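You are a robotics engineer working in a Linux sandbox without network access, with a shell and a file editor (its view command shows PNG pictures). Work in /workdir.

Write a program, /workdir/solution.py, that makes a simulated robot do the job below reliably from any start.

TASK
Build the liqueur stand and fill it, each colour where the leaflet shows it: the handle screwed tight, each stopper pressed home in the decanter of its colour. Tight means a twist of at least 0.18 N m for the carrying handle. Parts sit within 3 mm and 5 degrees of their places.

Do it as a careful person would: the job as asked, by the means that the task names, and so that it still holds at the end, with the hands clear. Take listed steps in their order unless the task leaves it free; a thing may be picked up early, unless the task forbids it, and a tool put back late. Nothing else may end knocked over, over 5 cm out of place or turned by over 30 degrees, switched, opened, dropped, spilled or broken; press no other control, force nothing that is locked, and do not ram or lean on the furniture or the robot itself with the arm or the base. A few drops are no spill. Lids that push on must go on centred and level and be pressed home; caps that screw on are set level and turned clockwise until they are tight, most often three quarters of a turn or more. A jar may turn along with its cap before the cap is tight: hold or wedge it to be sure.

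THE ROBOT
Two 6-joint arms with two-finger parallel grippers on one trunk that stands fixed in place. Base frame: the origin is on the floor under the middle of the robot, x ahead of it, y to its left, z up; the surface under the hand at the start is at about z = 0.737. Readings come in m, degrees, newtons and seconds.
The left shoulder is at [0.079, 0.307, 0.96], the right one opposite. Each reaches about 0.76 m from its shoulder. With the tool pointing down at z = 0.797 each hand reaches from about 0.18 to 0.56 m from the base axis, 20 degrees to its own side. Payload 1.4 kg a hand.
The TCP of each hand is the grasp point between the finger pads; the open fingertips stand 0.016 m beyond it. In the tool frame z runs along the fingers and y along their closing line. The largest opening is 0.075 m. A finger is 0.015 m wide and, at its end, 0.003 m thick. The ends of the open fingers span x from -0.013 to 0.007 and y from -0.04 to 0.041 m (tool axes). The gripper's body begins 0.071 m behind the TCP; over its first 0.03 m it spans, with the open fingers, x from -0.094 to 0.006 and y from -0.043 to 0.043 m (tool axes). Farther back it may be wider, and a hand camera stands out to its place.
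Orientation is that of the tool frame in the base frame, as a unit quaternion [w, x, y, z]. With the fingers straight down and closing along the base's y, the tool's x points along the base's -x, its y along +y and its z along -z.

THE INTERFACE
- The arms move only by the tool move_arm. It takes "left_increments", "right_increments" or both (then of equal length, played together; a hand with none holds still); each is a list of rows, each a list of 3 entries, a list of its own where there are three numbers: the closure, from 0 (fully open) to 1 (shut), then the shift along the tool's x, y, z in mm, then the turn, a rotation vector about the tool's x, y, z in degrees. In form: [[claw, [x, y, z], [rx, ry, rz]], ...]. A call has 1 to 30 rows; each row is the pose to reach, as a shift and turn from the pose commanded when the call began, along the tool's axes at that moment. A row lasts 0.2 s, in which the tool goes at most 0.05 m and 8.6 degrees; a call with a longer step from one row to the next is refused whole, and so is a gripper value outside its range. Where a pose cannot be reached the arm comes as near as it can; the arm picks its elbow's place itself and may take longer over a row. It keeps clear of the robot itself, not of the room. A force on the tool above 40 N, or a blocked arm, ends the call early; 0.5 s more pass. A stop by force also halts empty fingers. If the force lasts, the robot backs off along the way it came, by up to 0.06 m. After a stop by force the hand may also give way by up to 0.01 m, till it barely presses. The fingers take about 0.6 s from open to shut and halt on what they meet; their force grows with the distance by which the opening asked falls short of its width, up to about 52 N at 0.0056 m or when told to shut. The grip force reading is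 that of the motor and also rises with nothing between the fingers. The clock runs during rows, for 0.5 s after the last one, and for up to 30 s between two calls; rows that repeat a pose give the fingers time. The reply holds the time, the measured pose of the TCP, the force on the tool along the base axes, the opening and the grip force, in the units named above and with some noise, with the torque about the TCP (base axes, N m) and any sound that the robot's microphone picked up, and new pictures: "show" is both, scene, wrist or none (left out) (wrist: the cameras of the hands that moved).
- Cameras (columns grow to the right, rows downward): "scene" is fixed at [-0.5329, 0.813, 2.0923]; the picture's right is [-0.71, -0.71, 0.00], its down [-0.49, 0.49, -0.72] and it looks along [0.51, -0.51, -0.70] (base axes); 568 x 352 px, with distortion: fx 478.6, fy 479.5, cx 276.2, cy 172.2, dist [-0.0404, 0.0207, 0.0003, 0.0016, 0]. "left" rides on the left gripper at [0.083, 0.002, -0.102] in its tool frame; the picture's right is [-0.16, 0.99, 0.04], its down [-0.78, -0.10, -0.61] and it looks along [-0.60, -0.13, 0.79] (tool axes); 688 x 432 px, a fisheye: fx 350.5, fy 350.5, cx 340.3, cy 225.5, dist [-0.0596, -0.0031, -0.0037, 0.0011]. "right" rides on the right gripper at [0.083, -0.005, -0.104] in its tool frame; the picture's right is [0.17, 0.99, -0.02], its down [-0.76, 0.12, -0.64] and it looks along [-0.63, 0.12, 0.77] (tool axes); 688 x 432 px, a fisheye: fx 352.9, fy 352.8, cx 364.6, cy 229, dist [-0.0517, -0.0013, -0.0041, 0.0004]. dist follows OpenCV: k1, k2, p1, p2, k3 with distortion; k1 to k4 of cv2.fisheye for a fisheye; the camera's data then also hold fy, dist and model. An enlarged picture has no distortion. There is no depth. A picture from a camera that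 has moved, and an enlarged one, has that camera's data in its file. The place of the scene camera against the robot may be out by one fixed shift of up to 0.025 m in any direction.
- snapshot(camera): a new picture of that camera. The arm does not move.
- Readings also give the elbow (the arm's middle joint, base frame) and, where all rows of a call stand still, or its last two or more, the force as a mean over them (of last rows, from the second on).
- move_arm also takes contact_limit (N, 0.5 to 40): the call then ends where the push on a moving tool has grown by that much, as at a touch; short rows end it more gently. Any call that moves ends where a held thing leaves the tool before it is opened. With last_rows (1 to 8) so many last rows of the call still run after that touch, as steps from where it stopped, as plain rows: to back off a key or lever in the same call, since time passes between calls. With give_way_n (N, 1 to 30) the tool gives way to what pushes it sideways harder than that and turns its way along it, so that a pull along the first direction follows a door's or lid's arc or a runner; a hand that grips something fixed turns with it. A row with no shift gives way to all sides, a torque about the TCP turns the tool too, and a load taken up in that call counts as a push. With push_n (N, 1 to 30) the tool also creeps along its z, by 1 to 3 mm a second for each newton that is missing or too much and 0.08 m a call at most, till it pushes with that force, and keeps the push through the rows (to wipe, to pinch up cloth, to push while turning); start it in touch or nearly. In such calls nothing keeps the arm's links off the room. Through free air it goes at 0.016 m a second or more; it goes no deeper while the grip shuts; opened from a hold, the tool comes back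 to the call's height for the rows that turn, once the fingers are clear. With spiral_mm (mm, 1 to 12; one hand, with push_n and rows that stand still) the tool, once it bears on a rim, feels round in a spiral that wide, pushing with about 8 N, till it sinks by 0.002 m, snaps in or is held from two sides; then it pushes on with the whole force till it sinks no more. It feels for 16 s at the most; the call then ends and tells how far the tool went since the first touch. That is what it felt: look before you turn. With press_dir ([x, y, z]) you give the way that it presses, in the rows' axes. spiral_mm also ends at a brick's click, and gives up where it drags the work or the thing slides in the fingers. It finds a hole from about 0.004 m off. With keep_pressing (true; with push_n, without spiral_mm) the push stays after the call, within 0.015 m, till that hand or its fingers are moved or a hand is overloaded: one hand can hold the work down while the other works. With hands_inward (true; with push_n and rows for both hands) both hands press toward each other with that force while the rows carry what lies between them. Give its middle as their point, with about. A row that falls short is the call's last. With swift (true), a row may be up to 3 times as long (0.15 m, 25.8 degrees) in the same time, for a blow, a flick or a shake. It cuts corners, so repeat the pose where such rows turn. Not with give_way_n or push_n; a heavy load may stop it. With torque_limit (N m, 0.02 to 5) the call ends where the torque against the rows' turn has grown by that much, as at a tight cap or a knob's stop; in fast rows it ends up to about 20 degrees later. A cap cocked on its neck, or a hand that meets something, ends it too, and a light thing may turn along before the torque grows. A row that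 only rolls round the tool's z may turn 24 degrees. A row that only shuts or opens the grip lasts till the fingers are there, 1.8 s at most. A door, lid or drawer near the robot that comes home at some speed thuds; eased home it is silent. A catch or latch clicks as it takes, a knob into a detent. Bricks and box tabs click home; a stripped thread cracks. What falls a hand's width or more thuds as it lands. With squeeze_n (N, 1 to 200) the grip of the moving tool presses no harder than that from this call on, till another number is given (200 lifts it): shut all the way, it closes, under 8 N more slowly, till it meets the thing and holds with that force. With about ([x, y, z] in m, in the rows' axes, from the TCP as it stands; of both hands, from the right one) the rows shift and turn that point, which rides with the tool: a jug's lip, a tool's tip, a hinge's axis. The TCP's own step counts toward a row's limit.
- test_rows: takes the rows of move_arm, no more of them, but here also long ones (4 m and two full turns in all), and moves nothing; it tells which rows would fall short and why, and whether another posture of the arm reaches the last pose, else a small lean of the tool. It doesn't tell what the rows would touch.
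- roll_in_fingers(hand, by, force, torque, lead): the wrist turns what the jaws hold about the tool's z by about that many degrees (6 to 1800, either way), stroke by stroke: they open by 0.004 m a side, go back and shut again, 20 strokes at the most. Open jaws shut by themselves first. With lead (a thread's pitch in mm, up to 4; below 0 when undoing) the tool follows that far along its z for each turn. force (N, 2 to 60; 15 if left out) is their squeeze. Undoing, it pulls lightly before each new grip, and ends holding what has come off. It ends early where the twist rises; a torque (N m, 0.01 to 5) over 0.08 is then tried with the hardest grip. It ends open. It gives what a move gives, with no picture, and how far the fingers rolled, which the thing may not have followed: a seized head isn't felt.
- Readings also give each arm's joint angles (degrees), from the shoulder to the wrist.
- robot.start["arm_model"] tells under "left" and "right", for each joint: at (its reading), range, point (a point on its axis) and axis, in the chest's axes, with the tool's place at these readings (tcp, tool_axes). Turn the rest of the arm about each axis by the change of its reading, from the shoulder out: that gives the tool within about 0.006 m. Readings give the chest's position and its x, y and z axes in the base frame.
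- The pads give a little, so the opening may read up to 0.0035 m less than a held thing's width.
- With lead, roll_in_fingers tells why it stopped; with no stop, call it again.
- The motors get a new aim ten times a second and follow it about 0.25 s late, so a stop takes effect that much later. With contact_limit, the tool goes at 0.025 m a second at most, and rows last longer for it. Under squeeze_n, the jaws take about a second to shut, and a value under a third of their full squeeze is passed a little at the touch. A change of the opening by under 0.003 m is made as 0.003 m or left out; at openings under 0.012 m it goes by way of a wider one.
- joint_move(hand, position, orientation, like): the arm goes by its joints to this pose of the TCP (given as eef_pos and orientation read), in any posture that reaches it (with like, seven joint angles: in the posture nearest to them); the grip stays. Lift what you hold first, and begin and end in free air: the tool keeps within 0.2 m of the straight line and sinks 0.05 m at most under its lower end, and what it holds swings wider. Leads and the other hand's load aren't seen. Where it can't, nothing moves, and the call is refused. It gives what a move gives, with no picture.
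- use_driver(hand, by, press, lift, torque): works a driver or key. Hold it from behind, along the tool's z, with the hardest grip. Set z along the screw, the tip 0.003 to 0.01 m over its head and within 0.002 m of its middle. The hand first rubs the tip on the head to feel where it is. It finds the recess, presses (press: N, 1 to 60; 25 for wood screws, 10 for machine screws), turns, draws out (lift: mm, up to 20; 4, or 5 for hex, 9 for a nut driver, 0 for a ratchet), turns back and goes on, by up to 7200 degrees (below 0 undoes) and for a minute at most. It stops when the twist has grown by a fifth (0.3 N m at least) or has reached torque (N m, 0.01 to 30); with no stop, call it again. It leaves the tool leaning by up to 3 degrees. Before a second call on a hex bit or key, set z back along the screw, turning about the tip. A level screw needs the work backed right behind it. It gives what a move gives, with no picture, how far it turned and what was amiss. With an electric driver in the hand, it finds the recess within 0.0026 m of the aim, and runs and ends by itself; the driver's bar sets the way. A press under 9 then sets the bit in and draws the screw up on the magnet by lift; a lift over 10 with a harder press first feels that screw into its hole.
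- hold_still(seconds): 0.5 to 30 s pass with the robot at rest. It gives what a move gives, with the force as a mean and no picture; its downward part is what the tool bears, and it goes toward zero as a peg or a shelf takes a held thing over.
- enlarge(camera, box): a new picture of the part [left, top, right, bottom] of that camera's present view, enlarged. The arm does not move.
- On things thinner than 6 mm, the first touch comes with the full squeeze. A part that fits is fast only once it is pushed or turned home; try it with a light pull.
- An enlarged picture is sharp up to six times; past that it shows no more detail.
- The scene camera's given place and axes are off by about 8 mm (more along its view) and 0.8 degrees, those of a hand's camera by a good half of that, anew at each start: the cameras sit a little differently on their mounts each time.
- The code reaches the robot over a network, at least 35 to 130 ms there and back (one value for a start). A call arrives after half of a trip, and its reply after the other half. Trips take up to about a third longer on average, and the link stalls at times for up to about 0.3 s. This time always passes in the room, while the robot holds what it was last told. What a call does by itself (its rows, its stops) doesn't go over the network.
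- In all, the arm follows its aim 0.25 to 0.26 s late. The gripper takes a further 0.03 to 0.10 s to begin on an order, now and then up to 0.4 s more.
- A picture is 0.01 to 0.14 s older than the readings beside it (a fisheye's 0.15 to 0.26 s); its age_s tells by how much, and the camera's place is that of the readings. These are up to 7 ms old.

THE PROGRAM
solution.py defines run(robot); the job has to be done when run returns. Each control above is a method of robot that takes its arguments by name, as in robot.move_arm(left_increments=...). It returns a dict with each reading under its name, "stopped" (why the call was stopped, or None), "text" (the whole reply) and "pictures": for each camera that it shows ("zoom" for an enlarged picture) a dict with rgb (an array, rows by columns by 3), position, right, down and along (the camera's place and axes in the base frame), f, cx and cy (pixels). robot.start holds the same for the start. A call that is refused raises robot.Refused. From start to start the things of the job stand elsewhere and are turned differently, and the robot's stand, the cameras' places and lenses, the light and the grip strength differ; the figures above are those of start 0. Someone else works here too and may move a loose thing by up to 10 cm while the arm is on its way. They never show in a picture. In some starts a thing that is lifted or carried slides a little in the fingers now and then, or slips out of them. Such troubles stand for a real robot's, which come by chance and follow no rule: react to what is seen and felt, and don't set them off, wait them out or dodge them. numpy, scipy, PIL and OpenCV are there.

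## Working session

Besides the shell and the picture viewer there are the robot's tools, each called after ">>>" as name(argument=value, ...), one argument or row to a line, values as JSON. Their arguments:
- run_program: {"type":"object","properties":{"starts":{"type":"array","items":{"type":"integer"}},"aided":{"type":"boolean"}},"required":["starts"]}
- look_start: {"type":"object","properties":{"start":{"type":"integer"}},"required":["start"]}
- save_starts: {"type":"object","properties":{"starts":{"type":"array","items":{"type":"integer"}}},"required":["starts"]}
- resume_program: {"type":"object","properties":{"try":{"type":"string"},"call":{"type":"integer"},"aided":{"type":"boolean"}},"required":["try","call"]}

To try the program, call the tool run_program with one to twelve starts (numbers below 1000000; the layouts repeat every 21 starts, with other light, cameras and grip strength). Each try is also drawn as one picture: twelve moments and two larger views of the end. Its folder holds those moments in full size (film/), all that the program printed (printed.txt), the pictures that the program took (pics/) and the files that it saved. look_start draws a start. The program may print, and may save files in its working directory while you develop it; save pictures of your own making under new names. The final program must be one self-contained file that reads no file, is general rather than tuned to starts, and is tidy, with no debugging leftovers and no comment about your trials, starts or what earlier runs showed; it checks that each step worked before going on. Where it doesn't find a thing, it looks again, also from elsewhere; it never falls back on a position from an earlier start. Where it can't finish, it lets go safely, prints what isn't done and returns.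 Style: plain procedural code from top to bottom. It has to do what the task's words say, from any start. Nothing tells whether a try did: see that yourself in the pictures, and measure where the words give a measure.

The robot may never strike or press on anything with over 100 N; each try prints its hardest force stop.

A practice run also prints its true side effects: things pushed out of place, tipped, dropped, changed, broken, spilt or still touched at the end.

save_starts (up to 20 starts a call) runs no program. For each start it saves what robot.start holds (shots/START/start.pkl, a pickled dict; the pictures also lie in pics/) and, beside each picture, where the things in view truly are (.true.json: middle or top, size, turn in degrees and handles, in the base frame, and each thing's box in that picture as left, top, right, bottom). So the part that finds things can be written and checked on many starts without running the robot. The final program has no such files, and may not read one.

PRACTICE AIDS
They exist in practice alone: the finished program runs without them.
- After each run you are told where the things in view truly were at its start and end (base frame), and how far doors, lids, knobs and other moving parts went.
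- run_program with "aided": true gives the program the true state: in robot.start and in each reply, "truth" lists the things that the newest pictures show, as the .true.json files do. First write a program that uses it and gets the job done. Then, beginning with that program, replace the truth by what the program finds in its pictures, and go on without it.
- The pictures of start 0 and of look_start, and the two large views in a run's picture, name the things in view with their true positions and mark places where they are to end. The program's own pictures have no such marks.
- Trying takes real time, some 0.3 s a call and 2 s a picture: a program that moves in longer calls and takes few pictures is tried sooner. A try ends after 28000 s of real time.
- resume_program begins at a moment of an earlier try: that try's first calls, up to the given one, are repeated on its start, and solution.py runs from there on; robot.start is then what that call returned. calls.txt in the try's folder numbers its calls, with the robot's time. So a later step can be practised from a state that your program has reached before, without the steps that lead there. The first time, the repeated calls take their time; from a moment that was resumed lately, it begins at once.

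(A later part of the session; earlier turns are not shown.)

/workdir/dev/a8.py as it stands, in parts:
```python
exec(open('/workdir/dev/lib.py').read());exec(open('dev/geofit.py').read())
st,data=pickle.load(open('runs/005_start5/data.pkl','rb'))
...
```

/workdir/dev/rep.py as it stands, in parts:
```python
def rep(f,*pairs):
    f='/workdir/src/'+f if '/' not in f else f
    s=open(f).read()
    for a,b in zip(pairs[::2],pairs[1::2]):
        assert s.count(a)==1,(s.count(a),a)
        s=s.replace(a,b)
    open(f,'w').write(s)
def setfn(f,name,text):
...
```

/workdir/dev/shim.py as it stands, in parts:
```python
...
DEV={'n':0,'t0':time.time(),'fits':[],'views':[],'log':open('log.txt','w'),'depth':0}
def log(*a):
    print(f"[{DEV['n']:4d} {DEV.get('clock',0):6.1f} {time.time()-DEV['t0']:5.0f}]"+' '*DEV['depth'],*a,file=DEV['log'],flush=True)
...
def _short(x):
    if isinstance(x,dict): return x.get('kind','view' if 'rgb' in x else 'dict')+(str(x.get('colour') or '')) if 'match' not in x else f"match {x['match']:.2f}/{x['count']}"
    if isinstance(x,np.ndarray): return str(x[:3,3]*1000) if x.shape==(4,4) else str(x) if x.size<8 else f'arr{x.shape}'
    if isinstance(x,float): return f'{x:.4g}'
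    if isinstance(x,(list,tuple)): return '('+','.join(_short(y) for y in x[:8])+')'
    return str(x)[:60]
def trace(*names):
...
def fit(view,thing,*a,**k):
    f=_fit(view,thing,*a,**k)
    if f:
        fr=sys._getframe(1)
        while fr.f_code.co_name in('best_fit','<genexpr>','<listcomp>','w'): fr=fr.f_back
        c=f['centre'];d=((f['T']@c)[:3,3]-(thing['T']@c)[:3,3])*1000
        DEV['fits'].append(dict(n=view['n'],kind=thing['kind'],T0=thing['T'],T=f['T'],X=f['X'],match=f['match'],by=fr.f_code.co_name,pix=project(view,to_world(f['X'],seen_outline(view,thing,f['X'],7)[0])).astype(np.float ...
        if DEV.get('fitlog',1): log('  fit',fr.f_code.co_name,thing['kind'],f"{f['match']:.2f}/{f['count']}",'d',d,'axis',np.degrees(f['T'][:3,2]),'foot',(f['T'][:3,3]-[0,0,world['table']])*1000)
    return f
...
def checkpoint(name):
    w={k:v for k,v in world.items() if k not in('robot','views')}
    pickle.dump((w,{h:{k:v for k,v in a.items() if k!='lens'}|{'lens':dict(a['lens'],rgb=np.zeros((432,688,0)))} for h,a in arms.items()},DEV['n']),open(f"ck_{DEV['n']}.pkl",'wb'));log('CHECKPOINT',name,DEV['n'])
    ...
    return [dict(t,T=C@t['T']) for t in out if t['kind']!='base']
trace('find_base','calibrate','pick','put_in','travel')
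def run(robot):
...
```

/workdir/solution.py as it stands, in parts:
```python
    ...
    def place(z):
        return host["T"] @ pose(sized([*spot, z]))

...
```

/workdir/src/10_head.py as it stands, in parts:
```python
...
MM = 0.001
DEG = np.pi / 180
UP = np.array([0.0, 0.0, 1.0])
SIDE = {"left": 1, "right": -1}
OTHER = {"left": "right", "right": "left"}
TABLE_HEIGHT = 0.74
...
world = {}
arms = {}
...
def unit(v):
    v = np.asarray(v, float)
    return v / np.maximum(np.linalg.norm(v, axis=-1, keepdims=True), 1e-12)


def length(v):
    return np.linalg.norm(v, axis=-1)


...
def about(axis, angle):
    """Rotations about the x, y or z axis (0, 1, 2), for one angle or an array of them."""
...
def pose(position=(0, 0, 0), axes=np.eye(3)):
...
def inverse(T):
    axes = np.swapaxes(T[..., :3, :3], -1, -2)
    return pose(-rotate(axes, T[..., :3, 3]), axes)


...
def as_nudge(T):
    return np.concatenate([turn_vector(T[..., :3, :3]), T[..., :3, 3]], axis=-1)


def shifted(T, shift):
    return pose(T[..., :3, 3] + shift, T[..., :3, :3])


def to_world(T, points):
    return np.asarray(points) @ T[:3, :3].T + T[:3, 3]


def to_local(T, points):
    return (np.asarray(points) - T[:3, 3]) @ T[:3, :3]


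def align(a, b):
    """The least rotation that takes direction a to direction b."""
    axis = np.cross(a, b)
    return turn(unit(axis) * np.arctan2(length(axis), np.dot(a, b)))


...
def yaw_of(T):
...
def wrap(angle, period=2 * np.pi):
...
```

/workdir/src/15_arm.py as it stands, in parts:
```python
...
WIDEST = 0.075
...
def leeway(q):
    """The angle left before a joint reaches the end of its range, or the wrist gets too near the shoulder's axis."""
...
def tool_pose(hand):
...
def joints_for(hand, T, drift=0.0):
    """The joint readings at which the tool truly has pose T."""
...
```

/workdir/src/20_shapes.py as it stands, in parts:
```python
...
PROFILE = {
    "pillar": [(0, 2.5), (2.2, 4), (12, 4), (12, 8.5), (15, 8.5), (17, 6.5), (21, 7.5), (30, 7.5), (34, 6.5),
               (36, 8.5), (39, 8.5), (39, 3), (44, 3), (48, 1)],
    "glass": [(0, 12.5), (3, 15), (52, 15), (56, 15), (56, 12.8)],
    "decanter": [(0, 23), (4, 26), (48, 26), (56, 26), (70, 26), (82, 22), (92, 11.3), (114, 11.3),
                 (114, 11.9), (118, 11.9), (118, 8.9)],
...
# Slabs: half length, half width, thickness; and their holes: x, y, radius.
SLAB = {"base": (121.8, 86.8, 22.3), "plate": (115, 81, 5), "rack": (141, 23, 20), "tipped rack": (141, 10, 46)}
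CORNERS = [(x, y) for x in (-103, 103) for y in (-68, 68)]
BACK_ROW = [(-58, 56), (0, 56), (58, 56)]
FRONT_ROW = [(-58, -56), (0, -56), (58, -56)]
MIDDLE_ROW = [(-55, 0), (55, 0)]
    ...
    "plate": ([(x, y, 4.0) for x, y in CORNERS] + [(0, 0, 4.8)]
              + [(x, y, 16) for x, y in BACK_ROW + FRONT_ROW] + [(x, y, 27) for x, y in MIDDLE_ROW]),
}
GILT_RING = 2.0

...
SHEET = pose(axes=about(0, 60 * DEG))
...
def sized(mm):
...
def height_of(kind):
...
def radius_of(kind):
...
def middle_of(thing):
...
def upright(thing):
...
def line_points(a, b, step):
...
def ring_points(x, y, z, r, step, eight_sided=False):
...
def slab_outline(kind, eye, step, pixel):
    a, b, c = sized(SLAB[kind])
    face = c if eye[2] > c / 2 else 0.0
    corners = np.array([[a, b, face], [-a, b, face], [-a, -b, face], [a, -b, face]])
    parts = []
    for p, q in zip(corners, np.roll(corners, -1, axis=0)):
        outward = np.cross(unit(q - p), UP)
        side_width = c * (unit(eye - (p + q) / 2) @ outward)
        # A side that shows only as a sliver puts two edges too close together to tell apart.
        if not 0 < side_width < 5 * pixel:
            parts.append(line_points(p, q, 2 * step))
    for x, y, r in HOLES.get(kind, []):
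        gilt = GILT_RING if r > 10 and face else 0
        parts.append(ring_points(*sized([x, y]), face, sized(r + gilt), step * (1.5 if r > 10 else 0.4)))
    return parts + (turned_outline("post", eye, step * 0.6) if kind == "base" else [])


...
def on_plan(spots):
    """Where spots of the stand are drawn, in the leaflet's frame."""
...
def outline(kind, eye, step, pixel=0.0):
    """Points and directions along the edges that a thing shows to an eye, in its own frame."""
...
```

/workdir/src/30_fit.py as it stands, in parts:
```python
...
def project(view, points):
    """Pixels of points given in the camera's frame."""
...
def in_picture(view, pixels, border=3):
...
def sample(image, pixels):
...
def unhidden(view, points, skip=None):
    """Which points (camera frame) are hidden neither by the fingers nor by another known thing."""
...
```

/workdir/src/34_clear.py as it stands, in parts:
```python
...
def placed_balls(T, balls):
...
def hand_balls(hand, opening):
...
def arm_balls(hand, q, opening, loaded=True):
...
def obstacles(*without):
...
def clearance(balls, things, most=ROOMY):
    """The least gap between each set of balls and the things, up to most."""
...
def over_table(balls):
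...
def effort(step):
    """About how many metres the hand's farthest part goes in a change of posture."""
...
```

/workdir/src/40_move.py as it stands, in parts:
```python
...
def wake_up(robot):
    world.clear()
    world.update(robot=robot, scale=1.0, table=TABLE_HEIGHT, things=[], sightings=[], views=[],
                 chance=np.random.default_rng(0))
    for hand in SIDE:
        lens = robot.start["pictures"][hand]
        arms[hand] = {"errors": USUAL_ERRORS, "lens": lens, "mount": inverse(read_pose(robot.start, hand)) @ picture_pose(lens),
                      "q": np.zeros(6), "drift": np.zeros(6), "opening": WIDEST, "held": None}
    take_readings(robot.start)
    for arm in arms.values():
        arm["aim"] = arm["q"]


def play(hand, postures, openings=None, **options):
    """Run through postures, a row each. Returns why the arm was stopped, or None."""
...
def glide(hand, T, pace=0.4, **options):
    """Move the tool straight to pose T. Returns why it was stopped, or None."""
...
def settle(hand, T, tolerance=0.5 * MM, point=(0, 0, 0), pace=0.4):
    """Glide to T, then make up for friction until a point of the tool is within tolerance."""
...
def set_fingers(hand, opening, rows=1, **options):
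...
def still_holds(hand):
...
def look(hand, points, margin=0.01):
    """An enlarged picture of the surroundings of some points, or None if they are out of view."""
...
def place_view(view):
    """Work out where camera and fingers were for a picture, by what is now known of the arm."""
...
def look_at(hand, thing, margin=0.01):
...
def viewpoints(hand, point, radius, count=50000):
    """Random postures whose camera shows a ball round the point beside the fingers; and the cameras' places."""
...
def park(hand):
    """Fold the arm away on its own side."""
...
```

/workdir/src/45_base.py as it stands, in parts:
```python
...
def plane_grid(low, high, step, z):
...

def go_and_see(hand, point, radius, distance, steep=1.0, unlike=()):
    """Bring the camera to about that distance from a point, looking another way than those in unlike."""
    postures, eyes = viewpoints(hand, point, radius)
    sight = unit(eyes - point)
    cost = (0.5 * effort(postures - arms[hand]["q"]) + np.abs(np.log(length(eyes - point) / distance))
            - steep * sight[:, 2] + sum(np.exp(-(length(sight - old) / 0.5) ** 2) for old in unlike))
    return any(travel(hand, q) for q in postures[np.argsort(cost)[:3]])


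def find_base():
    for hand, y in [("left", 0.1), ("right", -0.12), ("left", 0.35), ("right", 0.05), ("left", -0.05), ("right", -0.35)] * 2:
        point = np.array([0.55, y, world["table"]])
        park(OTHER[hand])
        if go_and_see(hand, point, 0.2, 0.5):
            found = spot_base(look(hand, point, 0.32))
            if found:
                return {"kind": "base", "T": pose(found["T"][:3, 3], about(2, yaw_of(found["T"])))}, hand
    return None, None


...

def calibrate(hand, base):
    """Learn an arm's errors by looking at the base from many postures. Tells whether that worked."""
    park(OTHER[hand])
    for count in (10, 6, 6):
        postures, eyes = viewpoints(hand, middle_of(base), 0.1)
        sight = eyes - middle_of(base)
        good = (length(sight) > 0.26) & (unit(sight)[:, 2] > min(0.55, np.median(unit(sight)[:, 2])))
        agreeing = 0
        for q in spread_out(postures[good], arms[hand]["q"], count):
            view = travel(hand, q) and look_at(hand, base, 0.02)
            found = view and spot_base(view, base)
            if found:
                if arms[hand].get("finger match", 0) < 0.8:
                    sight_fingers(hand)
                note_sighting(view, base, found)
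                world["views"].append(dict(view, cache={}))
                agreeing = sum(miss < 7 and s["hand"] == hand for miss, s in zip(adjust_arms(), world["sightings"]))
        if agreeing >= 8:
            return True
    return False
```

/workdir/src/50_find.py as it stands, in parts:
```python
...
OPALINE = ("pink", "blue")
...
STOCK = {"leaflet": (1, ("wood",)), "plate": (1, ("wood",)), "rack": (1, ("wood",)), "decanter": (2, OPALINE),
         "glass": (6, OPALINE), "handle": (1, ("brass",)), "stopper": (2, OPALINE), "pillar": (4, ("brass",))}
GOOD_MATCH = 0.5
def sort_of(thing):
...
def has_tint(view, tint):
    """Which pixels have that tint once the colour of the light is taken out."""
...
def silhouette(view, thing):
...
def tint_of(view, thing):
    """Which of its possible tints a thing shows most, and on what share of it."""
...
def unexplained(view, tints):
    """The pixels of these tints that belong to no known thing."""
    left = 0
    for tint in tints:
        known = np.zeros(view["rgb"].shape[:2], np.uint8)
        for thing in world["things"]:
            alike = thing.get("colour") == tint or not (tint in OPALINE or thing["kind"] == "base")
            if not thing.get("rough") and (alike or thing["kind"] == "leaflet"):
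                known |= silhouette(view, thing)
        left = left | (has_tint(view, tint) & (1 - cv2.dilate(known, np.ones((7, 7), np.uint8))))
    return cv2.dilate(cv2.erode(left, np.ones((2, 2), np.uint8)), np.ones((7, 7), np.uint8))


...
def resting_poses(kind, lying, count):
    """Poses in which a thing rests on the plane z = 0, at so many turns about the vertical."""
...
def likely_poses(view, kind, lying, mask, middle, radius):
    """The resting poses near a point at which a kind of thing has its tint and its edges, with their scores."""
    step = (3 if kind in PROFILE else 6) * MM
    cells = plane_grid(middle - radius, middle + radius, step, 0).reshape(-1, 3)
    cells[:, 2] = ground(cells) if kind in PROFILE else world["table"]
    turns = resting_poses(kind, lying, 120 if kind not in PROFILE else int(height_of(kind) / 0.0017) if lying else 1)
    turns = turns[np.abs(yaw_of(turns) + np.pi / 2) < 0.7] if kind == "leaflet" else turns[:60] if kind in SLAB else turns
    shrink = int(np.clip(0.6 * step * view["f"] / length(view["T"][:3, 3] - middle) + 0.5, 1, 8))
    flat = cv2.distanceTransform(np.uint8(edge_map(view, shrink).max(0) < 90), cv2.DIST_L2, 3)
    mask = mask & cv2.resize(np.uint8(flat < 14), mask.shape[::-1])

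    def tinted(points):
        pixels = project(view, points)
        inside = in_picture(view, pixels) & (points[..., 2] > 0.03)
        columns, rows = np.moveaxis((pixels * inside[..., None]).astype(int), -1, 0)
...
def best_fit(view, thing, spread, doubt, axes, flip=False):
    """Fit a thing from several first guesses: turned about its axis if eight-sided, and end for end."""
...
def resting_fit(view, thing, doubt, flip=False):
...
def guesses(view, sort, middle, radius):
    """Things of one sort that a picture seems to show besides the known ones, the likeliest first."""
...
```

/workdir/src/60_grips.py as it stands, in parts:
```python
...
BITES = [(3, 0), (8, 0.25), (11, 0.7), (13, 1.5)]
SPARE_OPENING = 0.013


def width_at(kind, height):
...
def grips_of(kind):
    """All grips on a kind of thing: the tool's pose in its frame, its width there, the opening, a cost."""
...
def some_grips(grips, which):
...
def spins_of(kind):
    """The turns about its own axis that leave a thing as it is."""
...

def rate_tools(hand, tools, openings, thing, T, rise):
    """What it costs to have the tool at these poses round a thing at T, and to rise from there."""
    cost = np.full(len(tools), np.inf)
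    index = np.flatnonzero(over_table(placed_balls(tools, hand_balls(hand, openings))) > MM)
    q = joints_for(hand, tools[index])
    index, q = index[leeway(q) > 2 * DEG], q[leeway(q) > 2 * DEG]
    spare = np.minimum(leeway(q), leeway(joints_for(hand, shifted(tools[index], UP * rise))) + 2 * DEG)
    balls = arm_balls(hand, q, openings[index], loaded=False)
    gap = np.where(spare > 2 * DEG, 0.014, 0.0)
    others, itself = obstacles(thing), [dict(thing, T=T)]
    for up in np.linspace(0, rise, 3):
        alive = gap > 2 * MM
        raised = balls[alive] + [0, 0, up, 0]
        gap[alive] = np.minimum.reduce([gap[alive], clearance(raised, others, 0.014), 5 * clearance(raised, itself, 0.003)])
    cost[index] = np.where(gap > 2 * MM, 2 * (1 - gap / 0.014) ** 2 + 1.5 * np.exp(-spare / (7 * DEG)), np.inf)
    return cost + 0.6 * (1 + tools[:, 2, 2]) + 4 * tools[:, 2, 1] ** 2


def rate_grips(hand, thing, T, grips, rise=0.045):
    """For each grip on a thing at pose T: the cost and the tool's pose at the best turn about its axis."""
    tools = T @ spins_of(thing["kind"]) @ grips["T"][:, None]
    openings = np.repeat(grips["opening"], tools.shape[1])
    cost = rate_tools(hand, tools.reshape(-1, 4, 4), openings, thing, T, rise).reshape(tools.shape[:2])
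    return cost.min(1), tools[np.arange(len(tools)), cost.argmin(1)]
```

View /workdir/v/a.png

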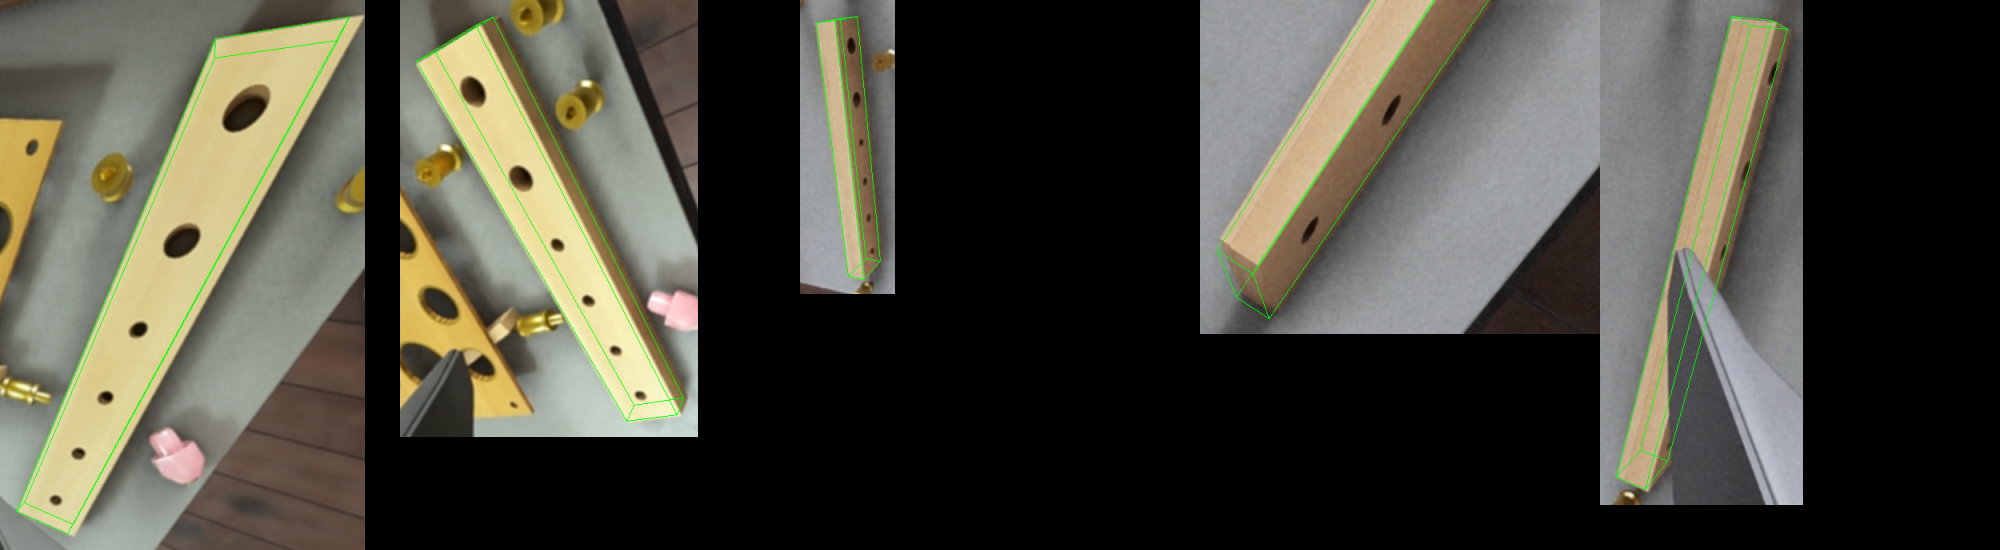

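View /workdir/v/b.png

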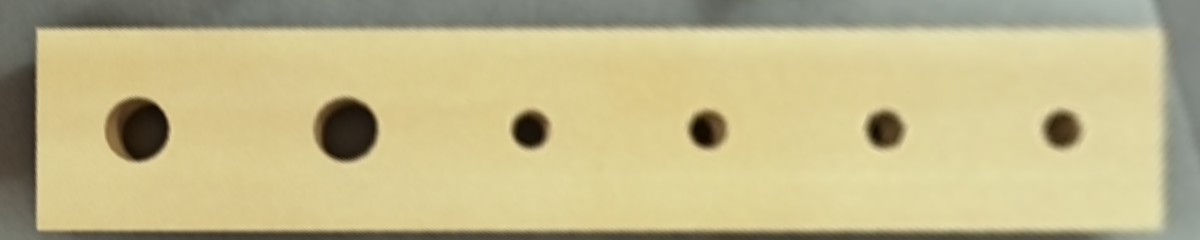

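```bash
cd /workdir/dev && cat x6.py | sed -n 1,29p | cut -c1-260; grep -h REPLY ../runs/014_start0/log.txt | tail -3; cat > /tmp/p.py <<'E'
import sys;sys.path.insert(0,'/workdir/dev')
from rep import *
rep('20_shapes.py','"rack": (141, 23, 20), "tipped rack": (141, 10, 46)','"rack": (139, 25, 24), "tipped rack": (139, 12, 50)',
'''for x, y in MIDDLE_ROW]),
''','''for x, y in MIDDLE_ROW]),
    "rack": [(x, 0, 7.9) for x in (-114, -62.5)] + [(x, 0, 4.7) for x in (-17, 26.5, 70, 113.5)],
''','''            parts.append(line_points(p, q, 2 * step))
''','''            parts.append(line_points(p, q, 2 * step))
        if side_width > 0 and kind.endswith("rack"):
            parts.append(line_points(p - UP * face, q - UP * face, 2 * step))
''')
rep('50_find.py',''' if kind == "leaflet" else turns[:60] if kind in SLAB else turns''',''' if kind == "leaflet" else turns''',
'''            alike = thing.get("colour") == tint or not (tint in OPALINE or thing["kind"] == "base")
            if not thing.get("rough") and (alike or thing["kind"] == "leaflet"):
                known |= silhouette(view, thing)
''','''            if not thing.get("rough") and (tint not in OPALINE or thing.get("colour") == tint or thing["kind"] == "leaflet"):
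                covered |= silhouette(view, dict(thing, kind="post") if thing["kind"] == "base" else thing)
''','known = np.zeros','covered = np.zeros','cv2.dilate(known,','cv2.dilate(covered,')
setfn('45_base.py','go_and_see','''
def go_and_see(hand, point, radius, distance, side=UP, unlike=()):
    """Bring the camera to about that distance from a point: on that side of it, but not on those in unlike."""
    park(OTHER[hand])
    postures, eyes = viewpoints(hand, point, radius)
    sight = unit(eyes - point)
    cost = (0.5 * effort(postures - arms[hand]["q"]) + np.abs(np.log(length(eyes - point) / distance))
            - 1.5 * sight @ side + sum(np.exp(-(length(sight - old) / 0.5) ** 2) for old in unlike))
    return any(travel(hand, q) for q in postures[np.argsort(cost)[:3]])
''')
rep('45_base.py','''        park(OTHER[hand])
        if go_and''','''        if go_and''','''        if agreeing >= 8:
            return True
''','''        if agreeing >= 8:
            arms[hand]["white"] = table_colour(hand, base)
            return True
''','''def calibrate(''','''def table_colour(hand, base):
    """The colour that the grey table round the base has in a hand's pictures."""
    ring, colours = to_world(base["T"], ring_points(0, 0, 0, 0.19, 0.02)[:, :3]), []
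    for view in map(place_view, world["views"]):
        if view["hand"] == hand:
            pixels = project(view, to_local(view["T"], ring))
            colours.extend(sample(view["rgb"], pixels)[in_picture(view, pixels)] + 1.0)
    return np.median(colours / np.mean(colours, axis=1, keepdims=True), axis=0)


def calibrate(''')
rep('40_move.py','views=[],\n','views=[], templates={},\n')
setfn('60_grips.py','rate_tools','''
def rate_tools(hand, tools, openings, thing, T, rise):
    """What it costs to have the tool at these poses round a thing at T, and to rise from there."""
    cost = np.full(len(tools), np.inf)
    low = over_table(placed_balls(tools, hand_balls(hand, openings)))
    index = np.flatnonzero(low > 0.5 * MM)
    q = joints_for(hand, tools[index])
    index, q = index[leeway(q) > DEG], q[leeway(q) > DEG]
    spare = np.minimum(leeway(q), leeway(joints_for(hand, shifted(tools[index], UP * rise))) + DEG)
    balls = arm_balls(hand, q, openings[index], loaded=False)
    gap = np.where(spare > DEG, np.minimum(3 * low[index], 0.014), 0.0)
    others, itself = obstacles(thing), [dict(thing, T=T)]
    for up in np.linspace(0, rise, 3):
        alive = gap > MM
        raised = balls[alive] + [0, 0, up, 0]
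        gap[alive] = np.minimum.reduce([gap[alive], clearance(raised, others, 0.014), 5 * clearance(raised, itself, 0.003)])
    ease = np.maximum([gap / MM, spare / DEG], 0)
    risk = (1.5 * np.exp(-ease / 6) + 4 * np.exp(-ease / 1.5)).sum(0)
    cost[index] = np.where(gap > MM, risk, np.inf)
    return cost + 0.6 * (1 + tools[:, 2, 2]) + 4 * tools[:, 2, 1] ** 2
''')
rep('60_grips.py','rise=0.045','rise=HOVER','SPARE_OPENING = 0.013\n','SPARE_OPENING = 0.013\nHOVER = 0.04\n')
E
python3 /tmp/p.py
cat > ../src/55_survey.py <<'E'
# ---------------------------------------------------------------- keeping track of the table

def known(sort):
    return [thing for thing in world["things"] if sort_of(thing) == sort]


def is_known(thing):
    return any(thing is other for other in world["things"])


def loose_things():
    return [t for t in world["things"] if sort_of(t) in STOCK and not t.get("mounted") and "in hand" not in t]


def nearness(point, reach):
    return np.exp(-(length(world["cells"][..., :2] - point[:2]) / reach) ** 2)


def forget(thing):
    """Drop a thing that isn't where it was thought to be, and mark its surroundings for a new search."""
    world["things"] = [other for other in world["things"] if other is not thing]
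    world["unseen"] += 3 * nearness(middle_of(thing), 0.12) + 0.3 * nearness(middle_of(thing), 0.35)


def matches(found, least=GOOD_MATCH):
    return bool(found) and found["match"] > least


def visible(view, points, skip=None):
    local = to_local(view["T"], points)
    return in_picture(view, project(view, local)) & (local[:, 2] > 0.03) & unhidden(view, local, skip)


def share_shown(view, thing):
    eye = to_local(thing["T"], view["T"][:3, 3])
    return visible(view, to_world(thing["T"], outline(thing["kind"], eye, 4 * MM)[0]), thing).mean()


def measure(hand, thing, doubt, flip=False):
    """Look closely at a resting thing and correct its pose. Tells whether it was there."""
    found = resting_fit(look_at(hand, thing, doubt), thing, doubt, flip)
    if matches(found):
        thing["T"] = found["T"]
    return matches(found)


def discover(view, sort, middle, radius):
    """Check each guess at a new thing in an enlarged picture, and keep those that hold."""
    hopefuls = []
    for _, guess in guesses(view, sort, middle, radius)[:10]:
        found = resting_fit(view, guess, 3 * MM, flip=True)
        if matches(found, 0.65 if sort in ("glass", "decanter") and not upright(guess) else GOOD_MATCH):
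            hopefuls.append(dict(guess, T=found["T"], match=found["match"]))
    hopefuls = sorted((g for g in hopefuls if share_shown(view, g) > 0.55), key=lambda g: -g["match"])
    while hopefuls and (sort in PROFILE or not known(sort)):
        inside = silhouette(view, hopefuls[0])
        same = [(inside & area).sum() >= 0.4 * area.sum() for area in (silhouette(view, g) for g in hopefuls)]
        rivals, hopefuls = ([g for g, alike in zip(hopefuls, same) if alike == wanted] for wanted in (True, False))
        zoom = look_at(view["hand"], rivals[0])
        fits = [(resting_fit(zoom, g, 3 * MM, flip=True), g) for g in rivals[:3]]
        fits = [dict(g, T=found["T"], match=found["match"]) for found, g in fits
                if matches(found, GOOD_MATCH if sort in PROFILE else 0.6)]
        if fits:
            thing = max(fits, key=lambda g: g["match"])
            thing["colour"], share = tint_of(zoom, thing)
            if share > {"leaflet": 0, "handle": 0.12}.get(sort, 0.25):
                world["things"].append(thing)


def scan(hand, middle, radius):
    """Take a wide picture: forget the things that are gone from it and note the new ones."""
    view = look(hand, middle, radius)
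    if not view:
        return
    for thing in loose_things():
        near = length(middle_of(thing) - view["T"][:3, 3]) < 0.6
        if near and share_shown(view, thing) > 0.8 and not matches(resting_fit(view, thing, 4 * MM)):
            if not measure(hand, thing, 12 * MM, flip=True):
                forget(thing)
    for sort in STOCK:
        if sort in PROFILE or not known(sort):
            discover(view, sort, middle, radius + 0.1)
    if known("plate") and not known("rest"):
        world["things"].append({"kind": "rest", "T": pose([*known("plate")[0]["T"][:2, 3], world["table"]]), "rough": True})
    cells = world["cells"].reshape(-1, 3)
    sight = view["T"][:3, 3] - cells
    seen = (visible(view, cells) & visible(view, cells + UP * 0.06) & (length(sight) < 0.65) & (unit(sight)[:, 2] > 0.45)
            & (np.abs(cells - middle).max(1) < radius + 0.09))
    world["unseen"] *= np.where(seen, 0.15, 1).reshape(world["unseen"].shape)
    note_bare_table(view)


def note_bare_table(view):
    """Count for each cell how often it has looked like bare table, less how often it has not."""
    cells = world["cells"].reshape(-1, 3)
    patch = cells[:, None] + plane_grid((-0.016, -0.016), (0.02, 0.02), 0.008, 0).reshape(-1, 3)
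    colours = (sample(view["rgb"], project(view, to_local(view["T"], patch))) + 1.0) / arms[view["hand"]]["white"]
    light = colours.mean(2)
    plain = (np.ptp(colours.mean(1), axis=1) < 0.14 * light.mean(1)) & (light.min(1) > 0.55 * light.max(1))
    seen = visible(view, cells) & (unit(view["T"][:3, 3] - cells)[:, 2] > 0.4)
    world["bare"] += (seen * np.where(plain, 1, -1)).reshape(world["bare"].shape)


def missing():
    return [sort for sort, (number, _) in STOCK.items() if len(known(sort)) < number]


def hand_for(point):
    """The nearer hand; near the middle, either."""
    y = point[1] + world["chance"].uniform(-0.06, 0.06)
    return min(SIDE, key=lambda hand: length(tool_pose(hand)[:3, 3] - point) * 0.3 - y * SIDE[hand])


def take_stock(needed):
    """Search the table until all things are known, or at least the needed sorts."""
    for attempt in range(30):
        promise = cv2.GaussianBlur(world["unseen"], (0, 0), 3, borderType=cv2.BORDER_CONSTANT)
        if not missing() or (promise.max() < 0.1 and not set(missing()) & set(needed)):
            break
        point = world["cells"][np.unravel_index(promise.argmax(), promise.shape)]
        hand = hand_for(point)
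        arms[hand]["opening"] = WIDEST
        if go_and_see(hand, point, 0.15, 0.4, unit(UP + world["chance"].normal(size=3) * min(0.05 * attempt, 0.6))):
            scan(hand, point, 0.25)
        world["unseen"] *= 1 - 0.5 * nearness(point, 0.15)
    return not set(missing()) & set(needed)


def label_votes(view, base):
    """+1 if a picture shows that the label is on the base's -y side, -1 if on its +y side, else 0."""
    for side in (-1, 1):
        x, z = np.meshgrid(np.arange(-78, 79, 4), (7, 12, 17))
        points = to_world(base["T"], sized(np.stack([x, side * SLAB["base"][1] + 0 * x, z], axis=-1).reshape(-1, 3)))
        shown = visible(view, points) & (side * unit(view["T"][:3, 3] - points) @ base["T"][:3, 1] > 0.25)
        light = sample(view["rgb"], project(view, to_local(view["T"], points)))[:, 1] + 5.0
        label, flanks = light[shown & (np.abs(x.ravel()) < 32)], light[shown & (np.abs(x.ravel()) > 40)]
        if min(len(label), len(flanks)) > 24:
            ratio = np.median(label) / np.median(flanks)
            return -side if ratio > 1.7 else side if 0.8 < ratio < 1.25 else 0
    return 0


def find_front(base):
    """Turn the base's frame so that its label is on the -y side."""
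    votes = sum(label_votes(place_view(view), base) for view in world["views"])
    for side in (1, -1) * 3:
        if abs(votes) < 2:
            outward = side * base["T"][:3, 1]
            hand = hand_for(middle_of(base) + 0.3 * outward)
            view = go_and_see(hand, middle_of(base) + 0.08 * outward, 0.08, 0.3, outward + UP * 0.7) and look_at(hand, base)
            votes += label_votes(view, base) if view else 0
    base["T"] = base["T"] @ pose(axes=about(2, np.pi * (votes < 0)))
    return votes != 0


def read_plan():
    """The colour that the leaflet's plan shows at each spot of the stand, or None."""
    spots, sides = BACK_ROW + FRONT_ROW + MIDDLE_ROW, []
    for _ in range(6):
        leaflet = known("leaflet")[0]
        middle = to_world(leaflet["T"], on_plan((0, 0)))
        hand = hand_for(middle)
        view = go_and_see(hand, middle, 0.07, 0.35, (leaflet["T"] @ SHEET)[:3, 2], sides) and look(hand, middle, 0.08)
        found = view and resting_fit(view, leaflet, 8 * MM)
        if view:
            sides.append(unit(view["T"][:3, 3] - middle))
        if matches(found):
            rings = [ring_points(*spot, 0, 19 if spot in MIDDLE_ROW else 8, 3)[:, :2] for spot in spots]
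            shares = np.array([[sample(has_tint(view, tint), project(view, to_world(found["X"], on_plan(ring)))).mean()
                                for tint in OPALINE] for ring in rings])
            blue = shares.argmax(1)
            if np.ptp(shares, axis=1).min() > 0.4 and blue[:6].sum() == 3 and blue[6:].sum() == 1:
                return {spot: OPALINE[i] for spot, i in zip(spots, blue)}
    return None


E
cat > ../src/70_handle.py <<'E'
# ---------------------------------------------------------------- picking up and putting in
# A place is a pose "at" in the frame of a "host", with the "depth" by which the thing sinks into it.

def pose_of(place, lift=0.0):
    return shifted(place["host"]["T"] @ place["at"], UP * lift)


def carried(kind, old, new):
    """The least motion that takes a thing from one pose to another, leaving out turns that change nothing."""
    if kind in SLAB:
        new = min(new @ spins_of(kind), key=lambda T: abs(wrap(yaw_of(T) - yaw_of(old))))
        return new @ inverse(old)
    return pose(new[:3, 3], align(old[:3, 2], new[:3, 2])) @ pose(-old[:3, 3])


def measure_in_hand(hand):
    """Find how the held thing sits in the fingers; it may have slid or swung between the pads."""
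    thing, tool = arms[hand]["held"], tool_pose(hand)
    view, before, best = look_at(hand, thing, 6 * MM), thing["T"], None
    for swing, doubt in [(0, 2)] + [(angle, 9) for angle in (0, 4, -4, 9, -9, 16, -16, 26, -26)]:
        thing["T"] = tool @ pose(axes=about(1, swing * DEG)) @ thing["in hand"]
        found = best_fit(view, thing, (2, 6, 2, doubt + 1, 1, doubt + 1), doubt * MM, tool[:3, :3])
        if matches(found, best["match"] + 0.04 if best else 0.4):
            best = found
        if matches(best, 0.62):
            break
    thing["T"] = best["T"] if best else before
    thing["in hand"] = inverse(tool) @ thing["T"]
    return bool(best)


def measure_stand(hand, part, doubt):
    """Look at the base or the plate and correct the pose of all that is mounted."""
    view = look_at(hand, part, 0.0)
    found = view and fit(view, part, (0.15, 0.15, 0.4 * doubt / MM, doubt / MM, doubt / MM, 0.6), doubt)
    if matches(found, 0.4):
        change = found["T"] @ inverse(part["T"])
        for thing in world["things"]:
            if thing.get("mounted"):
                moved = change @ thing["T"]
                thing["T"] = pose(moved[:3, 3], about(2, yaw_of(moved)))
    return matches(found, 0.4)


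def measure_host(hand, host, doubt):
    return host["kind"] == "table" or (measure_stand if host["kind"] in SLAB else measure)(hand, host, doubt)


def rise(hand, height=HOVER):
    """Go straight up, as far as the joints allow."""
    tools = shifted(tool_pose(hand), np.outer(np.linspace(height, 0, 9), UP))
    return glide(hand, tools[np.argmax(leeway(joints_for(hand, tools)) > 0)])


def let_go(hand, opening):
    arm = arms[hand]
    del arm["held"]["in hand"]
    arm["held"] = None
    set_fingers(hand, opening, 2)


def has_dropped(hand):
    """Whether the held thing is gone from the fingers; if so, it will be searched for."""
    thing = arms[hand]["held"]
    if thing and not still_holds(hand):
        let_go(hand, 0.03)
        forget(thing)
    return not arms[hand]["held"]


def pick(hand, thing, tool, width, opening):
    """Take a thing with the tool at about that pose and lift it. Tells whether it is held."""
    arm, planned = arms[hand], thing["T"]
    park(OTHER[hand])
    arm["opening"] = opening
    if not travel(hand, joints_for(hand, shifted(tool, UP * HOVER))):
        return False
    scan(hand, middle_of(thing), 0.16)
    if not (is_known(thing) and measure(hand, thing, 10 * MM, flip=True)):
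        forget(thing)
        return False
    goal = carried(thing["kind"], planned, thing["T"]) @ tool
    if length(as_nudge(inverse(tool) @ goal) / np.repeat([0.4, 0.02], 3)) > 1:
        return False
    if np.isinf(rate_tools(hand, goal[None], np.array([opening]), thing, thing["T"], 0.02)[0]):
        return False
    reached = settle(hand, shifted(goal, UP * HOVER), 2.5 * MM) and settle(hand, shifted(goal, UP * 3 * MM), 2.5 * MM)
    if reached and measure(hand, thing, 2 * MM):
        goal = carried(thing["kind"], planned, thing["T"]) @ tool
    if not (reached and settle(hand, goal, 0.7 * MM)):
        rise(hand)
        return False
    play(hand, [arm["aim"]] * 4, [width + 4 * MM, width, 0, 0])
    arm["held"], thing["in hand"] = thing, inverse(tool_pose(hand)) @ thing["T"]
    if not -7 * MM < arm["width"] - width < 4 * MM:
        let_go(hand, opening)
    rise(hand)
    return not has_dropped(hand) and (measure_in_hand(hand) or True)


def grip_now(hand):
    arm = arms[hand]
    return {"T": inverse(arm["held"]["in hand"])[None], "opening": np.array([arm["release"]]), "cost": np.zeros(1)}


def lead_in(hand, place):
    """Carry the held thing over a place and lower it in. Tells whether it went down."""
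    arm = arms[hand]
    thing, depth = arm["held"], place["depth"]
    cost, tools = rate_grips(hand, thing, pose_of(place), grip_now(hand), depth + LEAD_IN)
    planned = tools[0] @ thing["in hand"]

    def tool_for(lift):
        return carried(thing["kind"], tools[0] @ thing["in hand"], pose_of(place, lift)) @ tools[0]

    def lift_now():
        return thing["T"][2, 3] - pose_of(place)[2, 3]

    if np.isinf(cost[0]) or not travel(hand, joints_for(hand, tool_for(depth + LEAD_IN))):
        return False
    for _ in range(3):
        for lift, doubt, tolerance in ((5, 4, 1.0), (2, 1, 0.4))[:1 + (depth > 0)]:
            if has_dropped(hand):
                return False
            measure_in_hand(hand)
            if not measure_host(hand, place["host"], doubt * MM) and not measure_host(hand, place["host"], 0.015):
                return False
            if not settle(hand, tool_for(depth + lift * MM), tolerance * MM, thing["in hand"][:3, 3]):
                return False
        for lift in [depth - 6 * MM, depth - 13 * MM][:int(depth / 8 / MM)] + [-2 * MM]:
            blocked = glide(hand, tool_for(lift), 0.08) or lift_now() > max(lift, place.get("proud", 0)) + 3.5 * MM
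            if blocked:
                break
        if has_dropped(hand):
            return False
        if not blocked:
            return True
        glide(hand, tool_for(depth + 5 * MM))
    return False


def sits_in(hand, thing, place):
    """Look at a thing that was let go, from elsewhere too if need be. Tells whether it is in its place."""
    sides = []
    for _ in range(3):
        view = look_at(hand, thing, 6 * MM)
        fits = []
        for start in (thing["T"], carried(thing["kind"], thing["T"], pose_of(place)) @ thing["T"]):
            thing["T"] = start
            fits.append(best_fit(view, thing, (1.5, 1.5, 5, 1, 1, 3), 0, np.eye(3)))
        found = max(filter(None, fits), key=lambda found: found["match"], default=None)
        if matches(found):
            thing["T"] = found["T"]
            off = inverse(pose_of(place)) @ thing["T"]
            return length(off[:2, 3]) < 3 * MM and off[2, 3] < place.get("proud", 0) + 2.5 * MM and off[2, 2] > np.cos(6 * DEG)
        sides.append(unit(tool_pose(hand)[:3, :3] @ [0.5, 0, -1]))
        go_and_see(hand, middle_of(thing), 0.06, 0.25, UP, sides)
    forget(thing)
    return False


E
cat > ../src/75_plan.py <<'E'
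# ---------------------------------------------------------------- planning the moves

TABLE = {"kind": "table", "T": pose()}
EASY = 3.5
RELAY_COST = 1.2


def place_costs(thing, place, grips):
    return {hand: rate_grips(hand, thing, pose_of(place), grips, place["depth"] + LEAD_IN)[0] for hand in SIDE}


def best_grip(thing, T, grips, costs):
    """The cheapest way to hold a thing at T, given what each hand's grips cost at the move's other end."""
    best = {"cost": np.inf}
    for hand, cost in costs.items():
        usable = some_grips(dict(grips, cost=grips["cost"] + cost), np.isfinite(cost))
        if len(usable["cost"]):
            here, tools = rate_grips(hand, thing, T, usable)
            i = np.argmin(here + usable["cost"])
            if here[i] + usable["cost"][i] < best["cost"]:
                best = dict(some_grips(usable, i), cost=here[i] + usable["cost"][i], hand=hand, thing=thing, tool=tools[i])
    return best


def spare_places(thing, count):
    """Some places on bare table where a thing could be set down for a while."""
    kind, chance = thing["kind"], world["chance"]
    sure = cv2.erode(np.uint8(world["bare"] > 0), np.ones((3, 3), np.uint8)) > 0
    cells = world["cells"][sure]
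    room = clearance(np.append(cells + UP * 0.01, 0 * cells[:, :1], axis=1)[:, None], obstacles(thing), 0.2)
    places = []
    for _ in range(count):
        lying = kind in ("stopper", "pillar") or (kind == "handle" and chance.random() < 0.5)
        needed = 0.15 if kind == "plate" else 0.025 + (height_of(kind) / 2 if lying else radius_of(kind))
        odds = (room > needed) * np.exp(-(length((cells[:, :2] - (0.42, 0)) / (0.18, 0.35))) ** 2)
        if odds.any():
            T = shifted(resting_poses(kind, lying, 24)[chance.integers(24)], chance.choice(cells, p=odds / odds.sum()))
            places.append({"host": TABLE, "at": T, "depth": 0.0})
    return places


def plan_move(things, place, holes):
    """The best first move that brings one of the things to a place: straight there, or by way of a stop."""
    grips = grips_of(things[0]["kind"])
    there = place_costs(things[0], place, grips)
    moves = [dict(best_grip(thing, thing["T"], grips, there), to=place) for thing in things]
    for count in (12, 24, 48):
        if min(move["cost"] for move in moves) > EASY * count / 12:
            stops = holes * (count == 12) + spare_places(things[0], count)
            onward = [best_grip(things[0], pose_of(stop), grips, there)["cost"] for stop in stops]
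            for thing in things:
                here = {hand: rate_grips(hand, thing, thing["T"], grips)[0] for hand in SIDE}
                for stop, cost in zip(stops, onward):
                    if cost + RELAY_COST < min(move["cost"] for move in moves):
                        move = best_grip(thing, pose_of(stop), grips, here)
                        if np.isfinite(move["cost"]):
                            grip = {"T": move["T"][None], "opening": move["opening"][None]}
                            tool = rate_grips(move["hand"], thing, thing["T"], grip)[1][0]
                            moves.append(dict(move, cost=move["cost"] + cost + RELAY_COST, tool=tool, to=stop))
    return min(moves, key=lambda move: move["cost"])


def set_aside(hand):
    """Put the held thing down on the table."""
    thing = arms[hand]["held"]
    places = spare_places(thing, 30)
    costs = [rate_grips(hand, thing, pose_of(place), grip_now(hand))[0][0] for place in places]
    for i in np.argsort(costs)[:4]:
        if not has_dropped(hand) and lead_in(hand, places[i]):
            let_go(hand, arms[hand]["release"])
            rise(hand)


def bring(kind, colour, place, holes=()):
    """Get a thing of that kind and colour into a place, trying again as need be. Returns it, or None."""
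    for _ in range(10):
        take_stock([kind])
        things = [t for t in loose_things() if t["kind"] == kind and colour in (None, t["colour"])]
        move = things and plan_move(things, place, list(holes))
        if not move or np.isinf(move["cost"]):
            return None
        hand, thing = move["hand"], move["thing"]
        arms[hand]["release"] = move["opening"]
        if not pick(hand, thing, move["tool"], move["width"], move["opening"]):
            continue
        if lead_in(hand, move["to"]):
            let_go(hand, move["opening"])
            rise(hand)
            if sits_in(hand, thing, move["to"]) and move["to"] is place:
                thing["mounted"] = True
                return thing
        elif not has_dropped(hand):
            set_aside(hand)
            if arms[hand]["held"]:
                return None
    return None


E
cat > ../src/90_run.py <<'E'
# ---------------------------------------------------------------- the job

def hole(host, spot, seat, entry, proud=0.0):
    return {"host": host, "at": pose(sized([*spot, seat])), "depth": float(sized(entry - seat)), "proud": proud * MM}


def far_first(base, spots):
    return sorted(spots, key=lambda spot: -to_world(base["T"], sized([*spot, 0]))[0])


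def get_bearings():
    """Calibrate the arms, find all things and read the leaflet. Returns the base and the plan."""
    world["things"] = [{"kind": "unknown", "T": pose(), "rough": True, "box": [(near, -0.9, 0), (1.0, 0.9, TABLE_HEIGHT + high)]}
                       for near, high in ((0.2, 0.13), (0.7, 0.3))]
    base, hand = find_base()
    if not (base and calibrate(hand, base) and calibrate(OTHER[hand], base)):
        return None, None
    base["mounted"] = True
    world["things"].append(base)
    world["cells"] = plane_grid((0.2, -0.85), (0.92, 0.95), 0.03, world["table"])
    world.update(unseen=nearness(middle_of(base), 0.55), bare=np.zeros(world["cells"].shape[:2]))
    if not take_stock(set(STOCK) - {"rack"}):
        return base, None
    world["things"] = [thing for thing in world["things"] if thing["kind"] != "unknown"]
    return base, find_front(base) and read_plan()


E
sed -i 's/^HOVER = 0.04/HOVER = 0.04\nLEAD_IN = 0.022/' ../src/60_grips.py
cat > x7.py <<'E'
def main(robot):
    wake_up(robot);DEV['fitlog']=0
    base,plan=get_bearings();inventory();log(plan);checkpoint('bearings');DEV['fitlog']=1
    print('bearings',round(DEV['clock']),missing(),len(world['things']),plan and ''.join(c[0] for c in plan.values()),'yaw',round(np.degrees(yaw_of(base['T']))))
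    if not plan: return
    holes=[hole(base,c,10.3,22.3) for c in far_first(base,CORNERS)]
    while holes:
        if not bring('pillar',None,holes.pop(0),holes): return print('pillar failed')
    plate=bring('plate',None,hole(base,(0,0),49.5,66.8))
    if not plate: return print('plate failed')
    checkpoint('plate on')
    for s in far_first(base,BACK_ROW)+far_first(base,FRONT_ROW):
        if not bring('glass',plan[s],hole(plate,s,-27.2,5)): return print('glass failed')
    D=[]
    for s in far_first(base,MIDDLE_ROW):
        D.append(bring('decanter',plan[s],hole(plate,s,-27.2,5)))
        if not D[-1]: return print('decanter failed')
    for d in D:
        if not bring('stopper',d['colour'],hole(d,(0,0),103,118,10)): return print('stopper failed')
    checkpoint('end')
E
python3 - <<'E'
import sys;sys.path.insert(0,'/workdir/dev')
from rep import *
rep('/workdir/dev/shim.py',"trace('find_base','calibrate','pick','put_in','travel')",'''def inventory():
    for t in world['things']: log('  have',t['kind'],t.get('colour'),middle_of(t)*1000,'up' if upright(t) else 'lying',round(t.get('match',0),2))
_plan=plan_move
def plan_move(*a):
    checkpoint('plan '+a[0][0]['kind']);t=time.process_time();m=_plan(*a)
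    log('PLAN',a[0][0]['kind'],round(m['cost'],2),m.get('hand'),'direct' if m['to'] is a[1] else 'RELAY '+m['to']['host']['kind'],_short(m.get('tool')),m['tool'][:3,2] if 'tool' in m else '','to',_short(pose_of(m['to'])),f'cpu {time.process_time()-t:.0f}');return m
trace('find_base','calibrate','pick','lead_in','sits_in','forget','take_stock','scan','read_plan','find_front','set_aside','bring','screw_in','press_home')
_travel=travel
def travel(h,q):
    t=time.process_time();r=_travel(h,q)
    if not r or time.process_time()-t>5: log('  TRAVEL',h,r,f'cpu {time.process_time()-t:.0f}')
    return r''',"'best_fit',","'best_fit','resting_fit',","if DEV.get('fitlog',1):","if DEV.get('fitlog',1) and fr.f_code.co_name not in('scan','discover'):")
E
./mk.sh dev/x7.py
```

```text
def jac(q):
    F=link_frames(q);p=F[-1][:3,3]
    return np.array([[*np.cross(F[j][:3,JOINT_AXES[j]],p-F[j][:3,3]),*F[j][:3,JOINT_AXES[j]]] for j in range(6)]).T
def main(robot):
    restore(robot,'/workdir/runs/013_start0/ck_433.pkl');take_readings(robot.start);D=[]
    base=world['things'][0];hand='right';H=[t for t in world['things'] if t['kind']=='handle'][0];arm=arms[hand];DEV['fitlog']=0
    def tr(): look_at(hand,base);return [(t['name'][-6:],t['centre'],t['yaw'],t['tilt']) for t in DEV['truth'] if t['name'][-4:] in('ndle','base')]
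    c=to_world(H['T'],sized([0,0,104]));T=tool_at(hand,arm['aim'])
    def at(a): return pose(c,about(2,-a*DEG))@pose(-c)@T
    log(tr())
    for a in range(0,-100,-10):
        play(hand,joints_for(hand,at(a-np.arange(1,4)*10/3)));log('back',a-10,arm['force'],arm['torque'])
    log(tr())
    set_fingers(hand,.045,2);play(hand,joints_for(hand,at(np.linspace(-100,-145,9))));play(hand,[arm['aim']]*3,[.036,.03,0])
    r=play(hand,joints_for(hand,at(np.arange(-141,-24,4.))),torque_limit=.25)
    a0=-np.degrees(turn_vector(tool_pose(hand)[:3,:3]@T[:3,:3].T)[2]);log('stop at',a0,arm['force'],arm['torque'],tr())
    T=tool_at(hand,arm['aim'])
    for a in range(2,26,2):
        play(hand,joints_for(hand,at(np.array([a-1.,a,a]))));N=tool_pose(hand);log('on',a,np.degrees(turn_vector(N[:3,:3]@at(a)[:3,:3].T)),arm['force'],arm['torque'],tr())
    set_fingers(hand,.045,2);glide(hand,shifted(tool_pose(hand),UP*.04));log(tr());checkpoint('screwed')
    for tilt,yaw in((10,0),(45,0),(35,50)):
        arm['opening']=0
        T=pose((.51,-.28,world['table']),about(2,yaw*DEG)@about(1,np.pi-tilt*DEG))@pose((0.006,0,-.014))
        travel(hand,joints_for(hand,shifted(T,UP*.03)));settle(hand,shifted(T,UP*.008),1*MM)
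        for z in(3,0,-3,-6,-10,-14,-18,-14,-10,-6,0,6):
            r=glide(hand,shifted(T,UP*z*MM),.1);tau=jac(arm['q']).T@np.r_[arm['force'],arm['torque']];D.append((arm['q']-arm['aim'],tau))
            if r: break
        glide(hand,shifted(T,UP*.04))
        d=np.array(D);D=[];log('K',[round(np.polyfit(d[:,0,j],d[:,1,j],1)[0]) for j in range(6)],[round(np.corrcoef(d[:,0,j],d[:,1,j])[0,1],2) for j in range(6)],np.ptp(d[:,1],axis=0))
[ 496  700.9   639] REPLY {} right joints allow a turn about the tool's z of: [110.0, -120.0] / stops so far: 1, the hardest at 52 N / stopped in row 3 (right hand): the force on the tool passed its limit at 52 N (the readings are from after the stop); the commanded pose is now the measured one
[ 498  704.4   641] REPLY {} right joints allow a turn about the tool's z of: [110.0, -120.0] / stops so far: 2, the hardest at 52 N / stopped in row 3 (right hand): the force on the tool passed its limit at 43 N (the readings are from after the stop); the commanded pose is now the measured one
[ 510  721.1   651] REPLY {} right joints allow a turn about the tool's z of: [170.0, -70.0] / stops so far: 3, the hardest at 52 N / stopped in row 2 (right hand): the force on the tool passed its limit at 41 N (the readings are from after the stop); the commanded pose is now the measured one
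1894 solution.py
```

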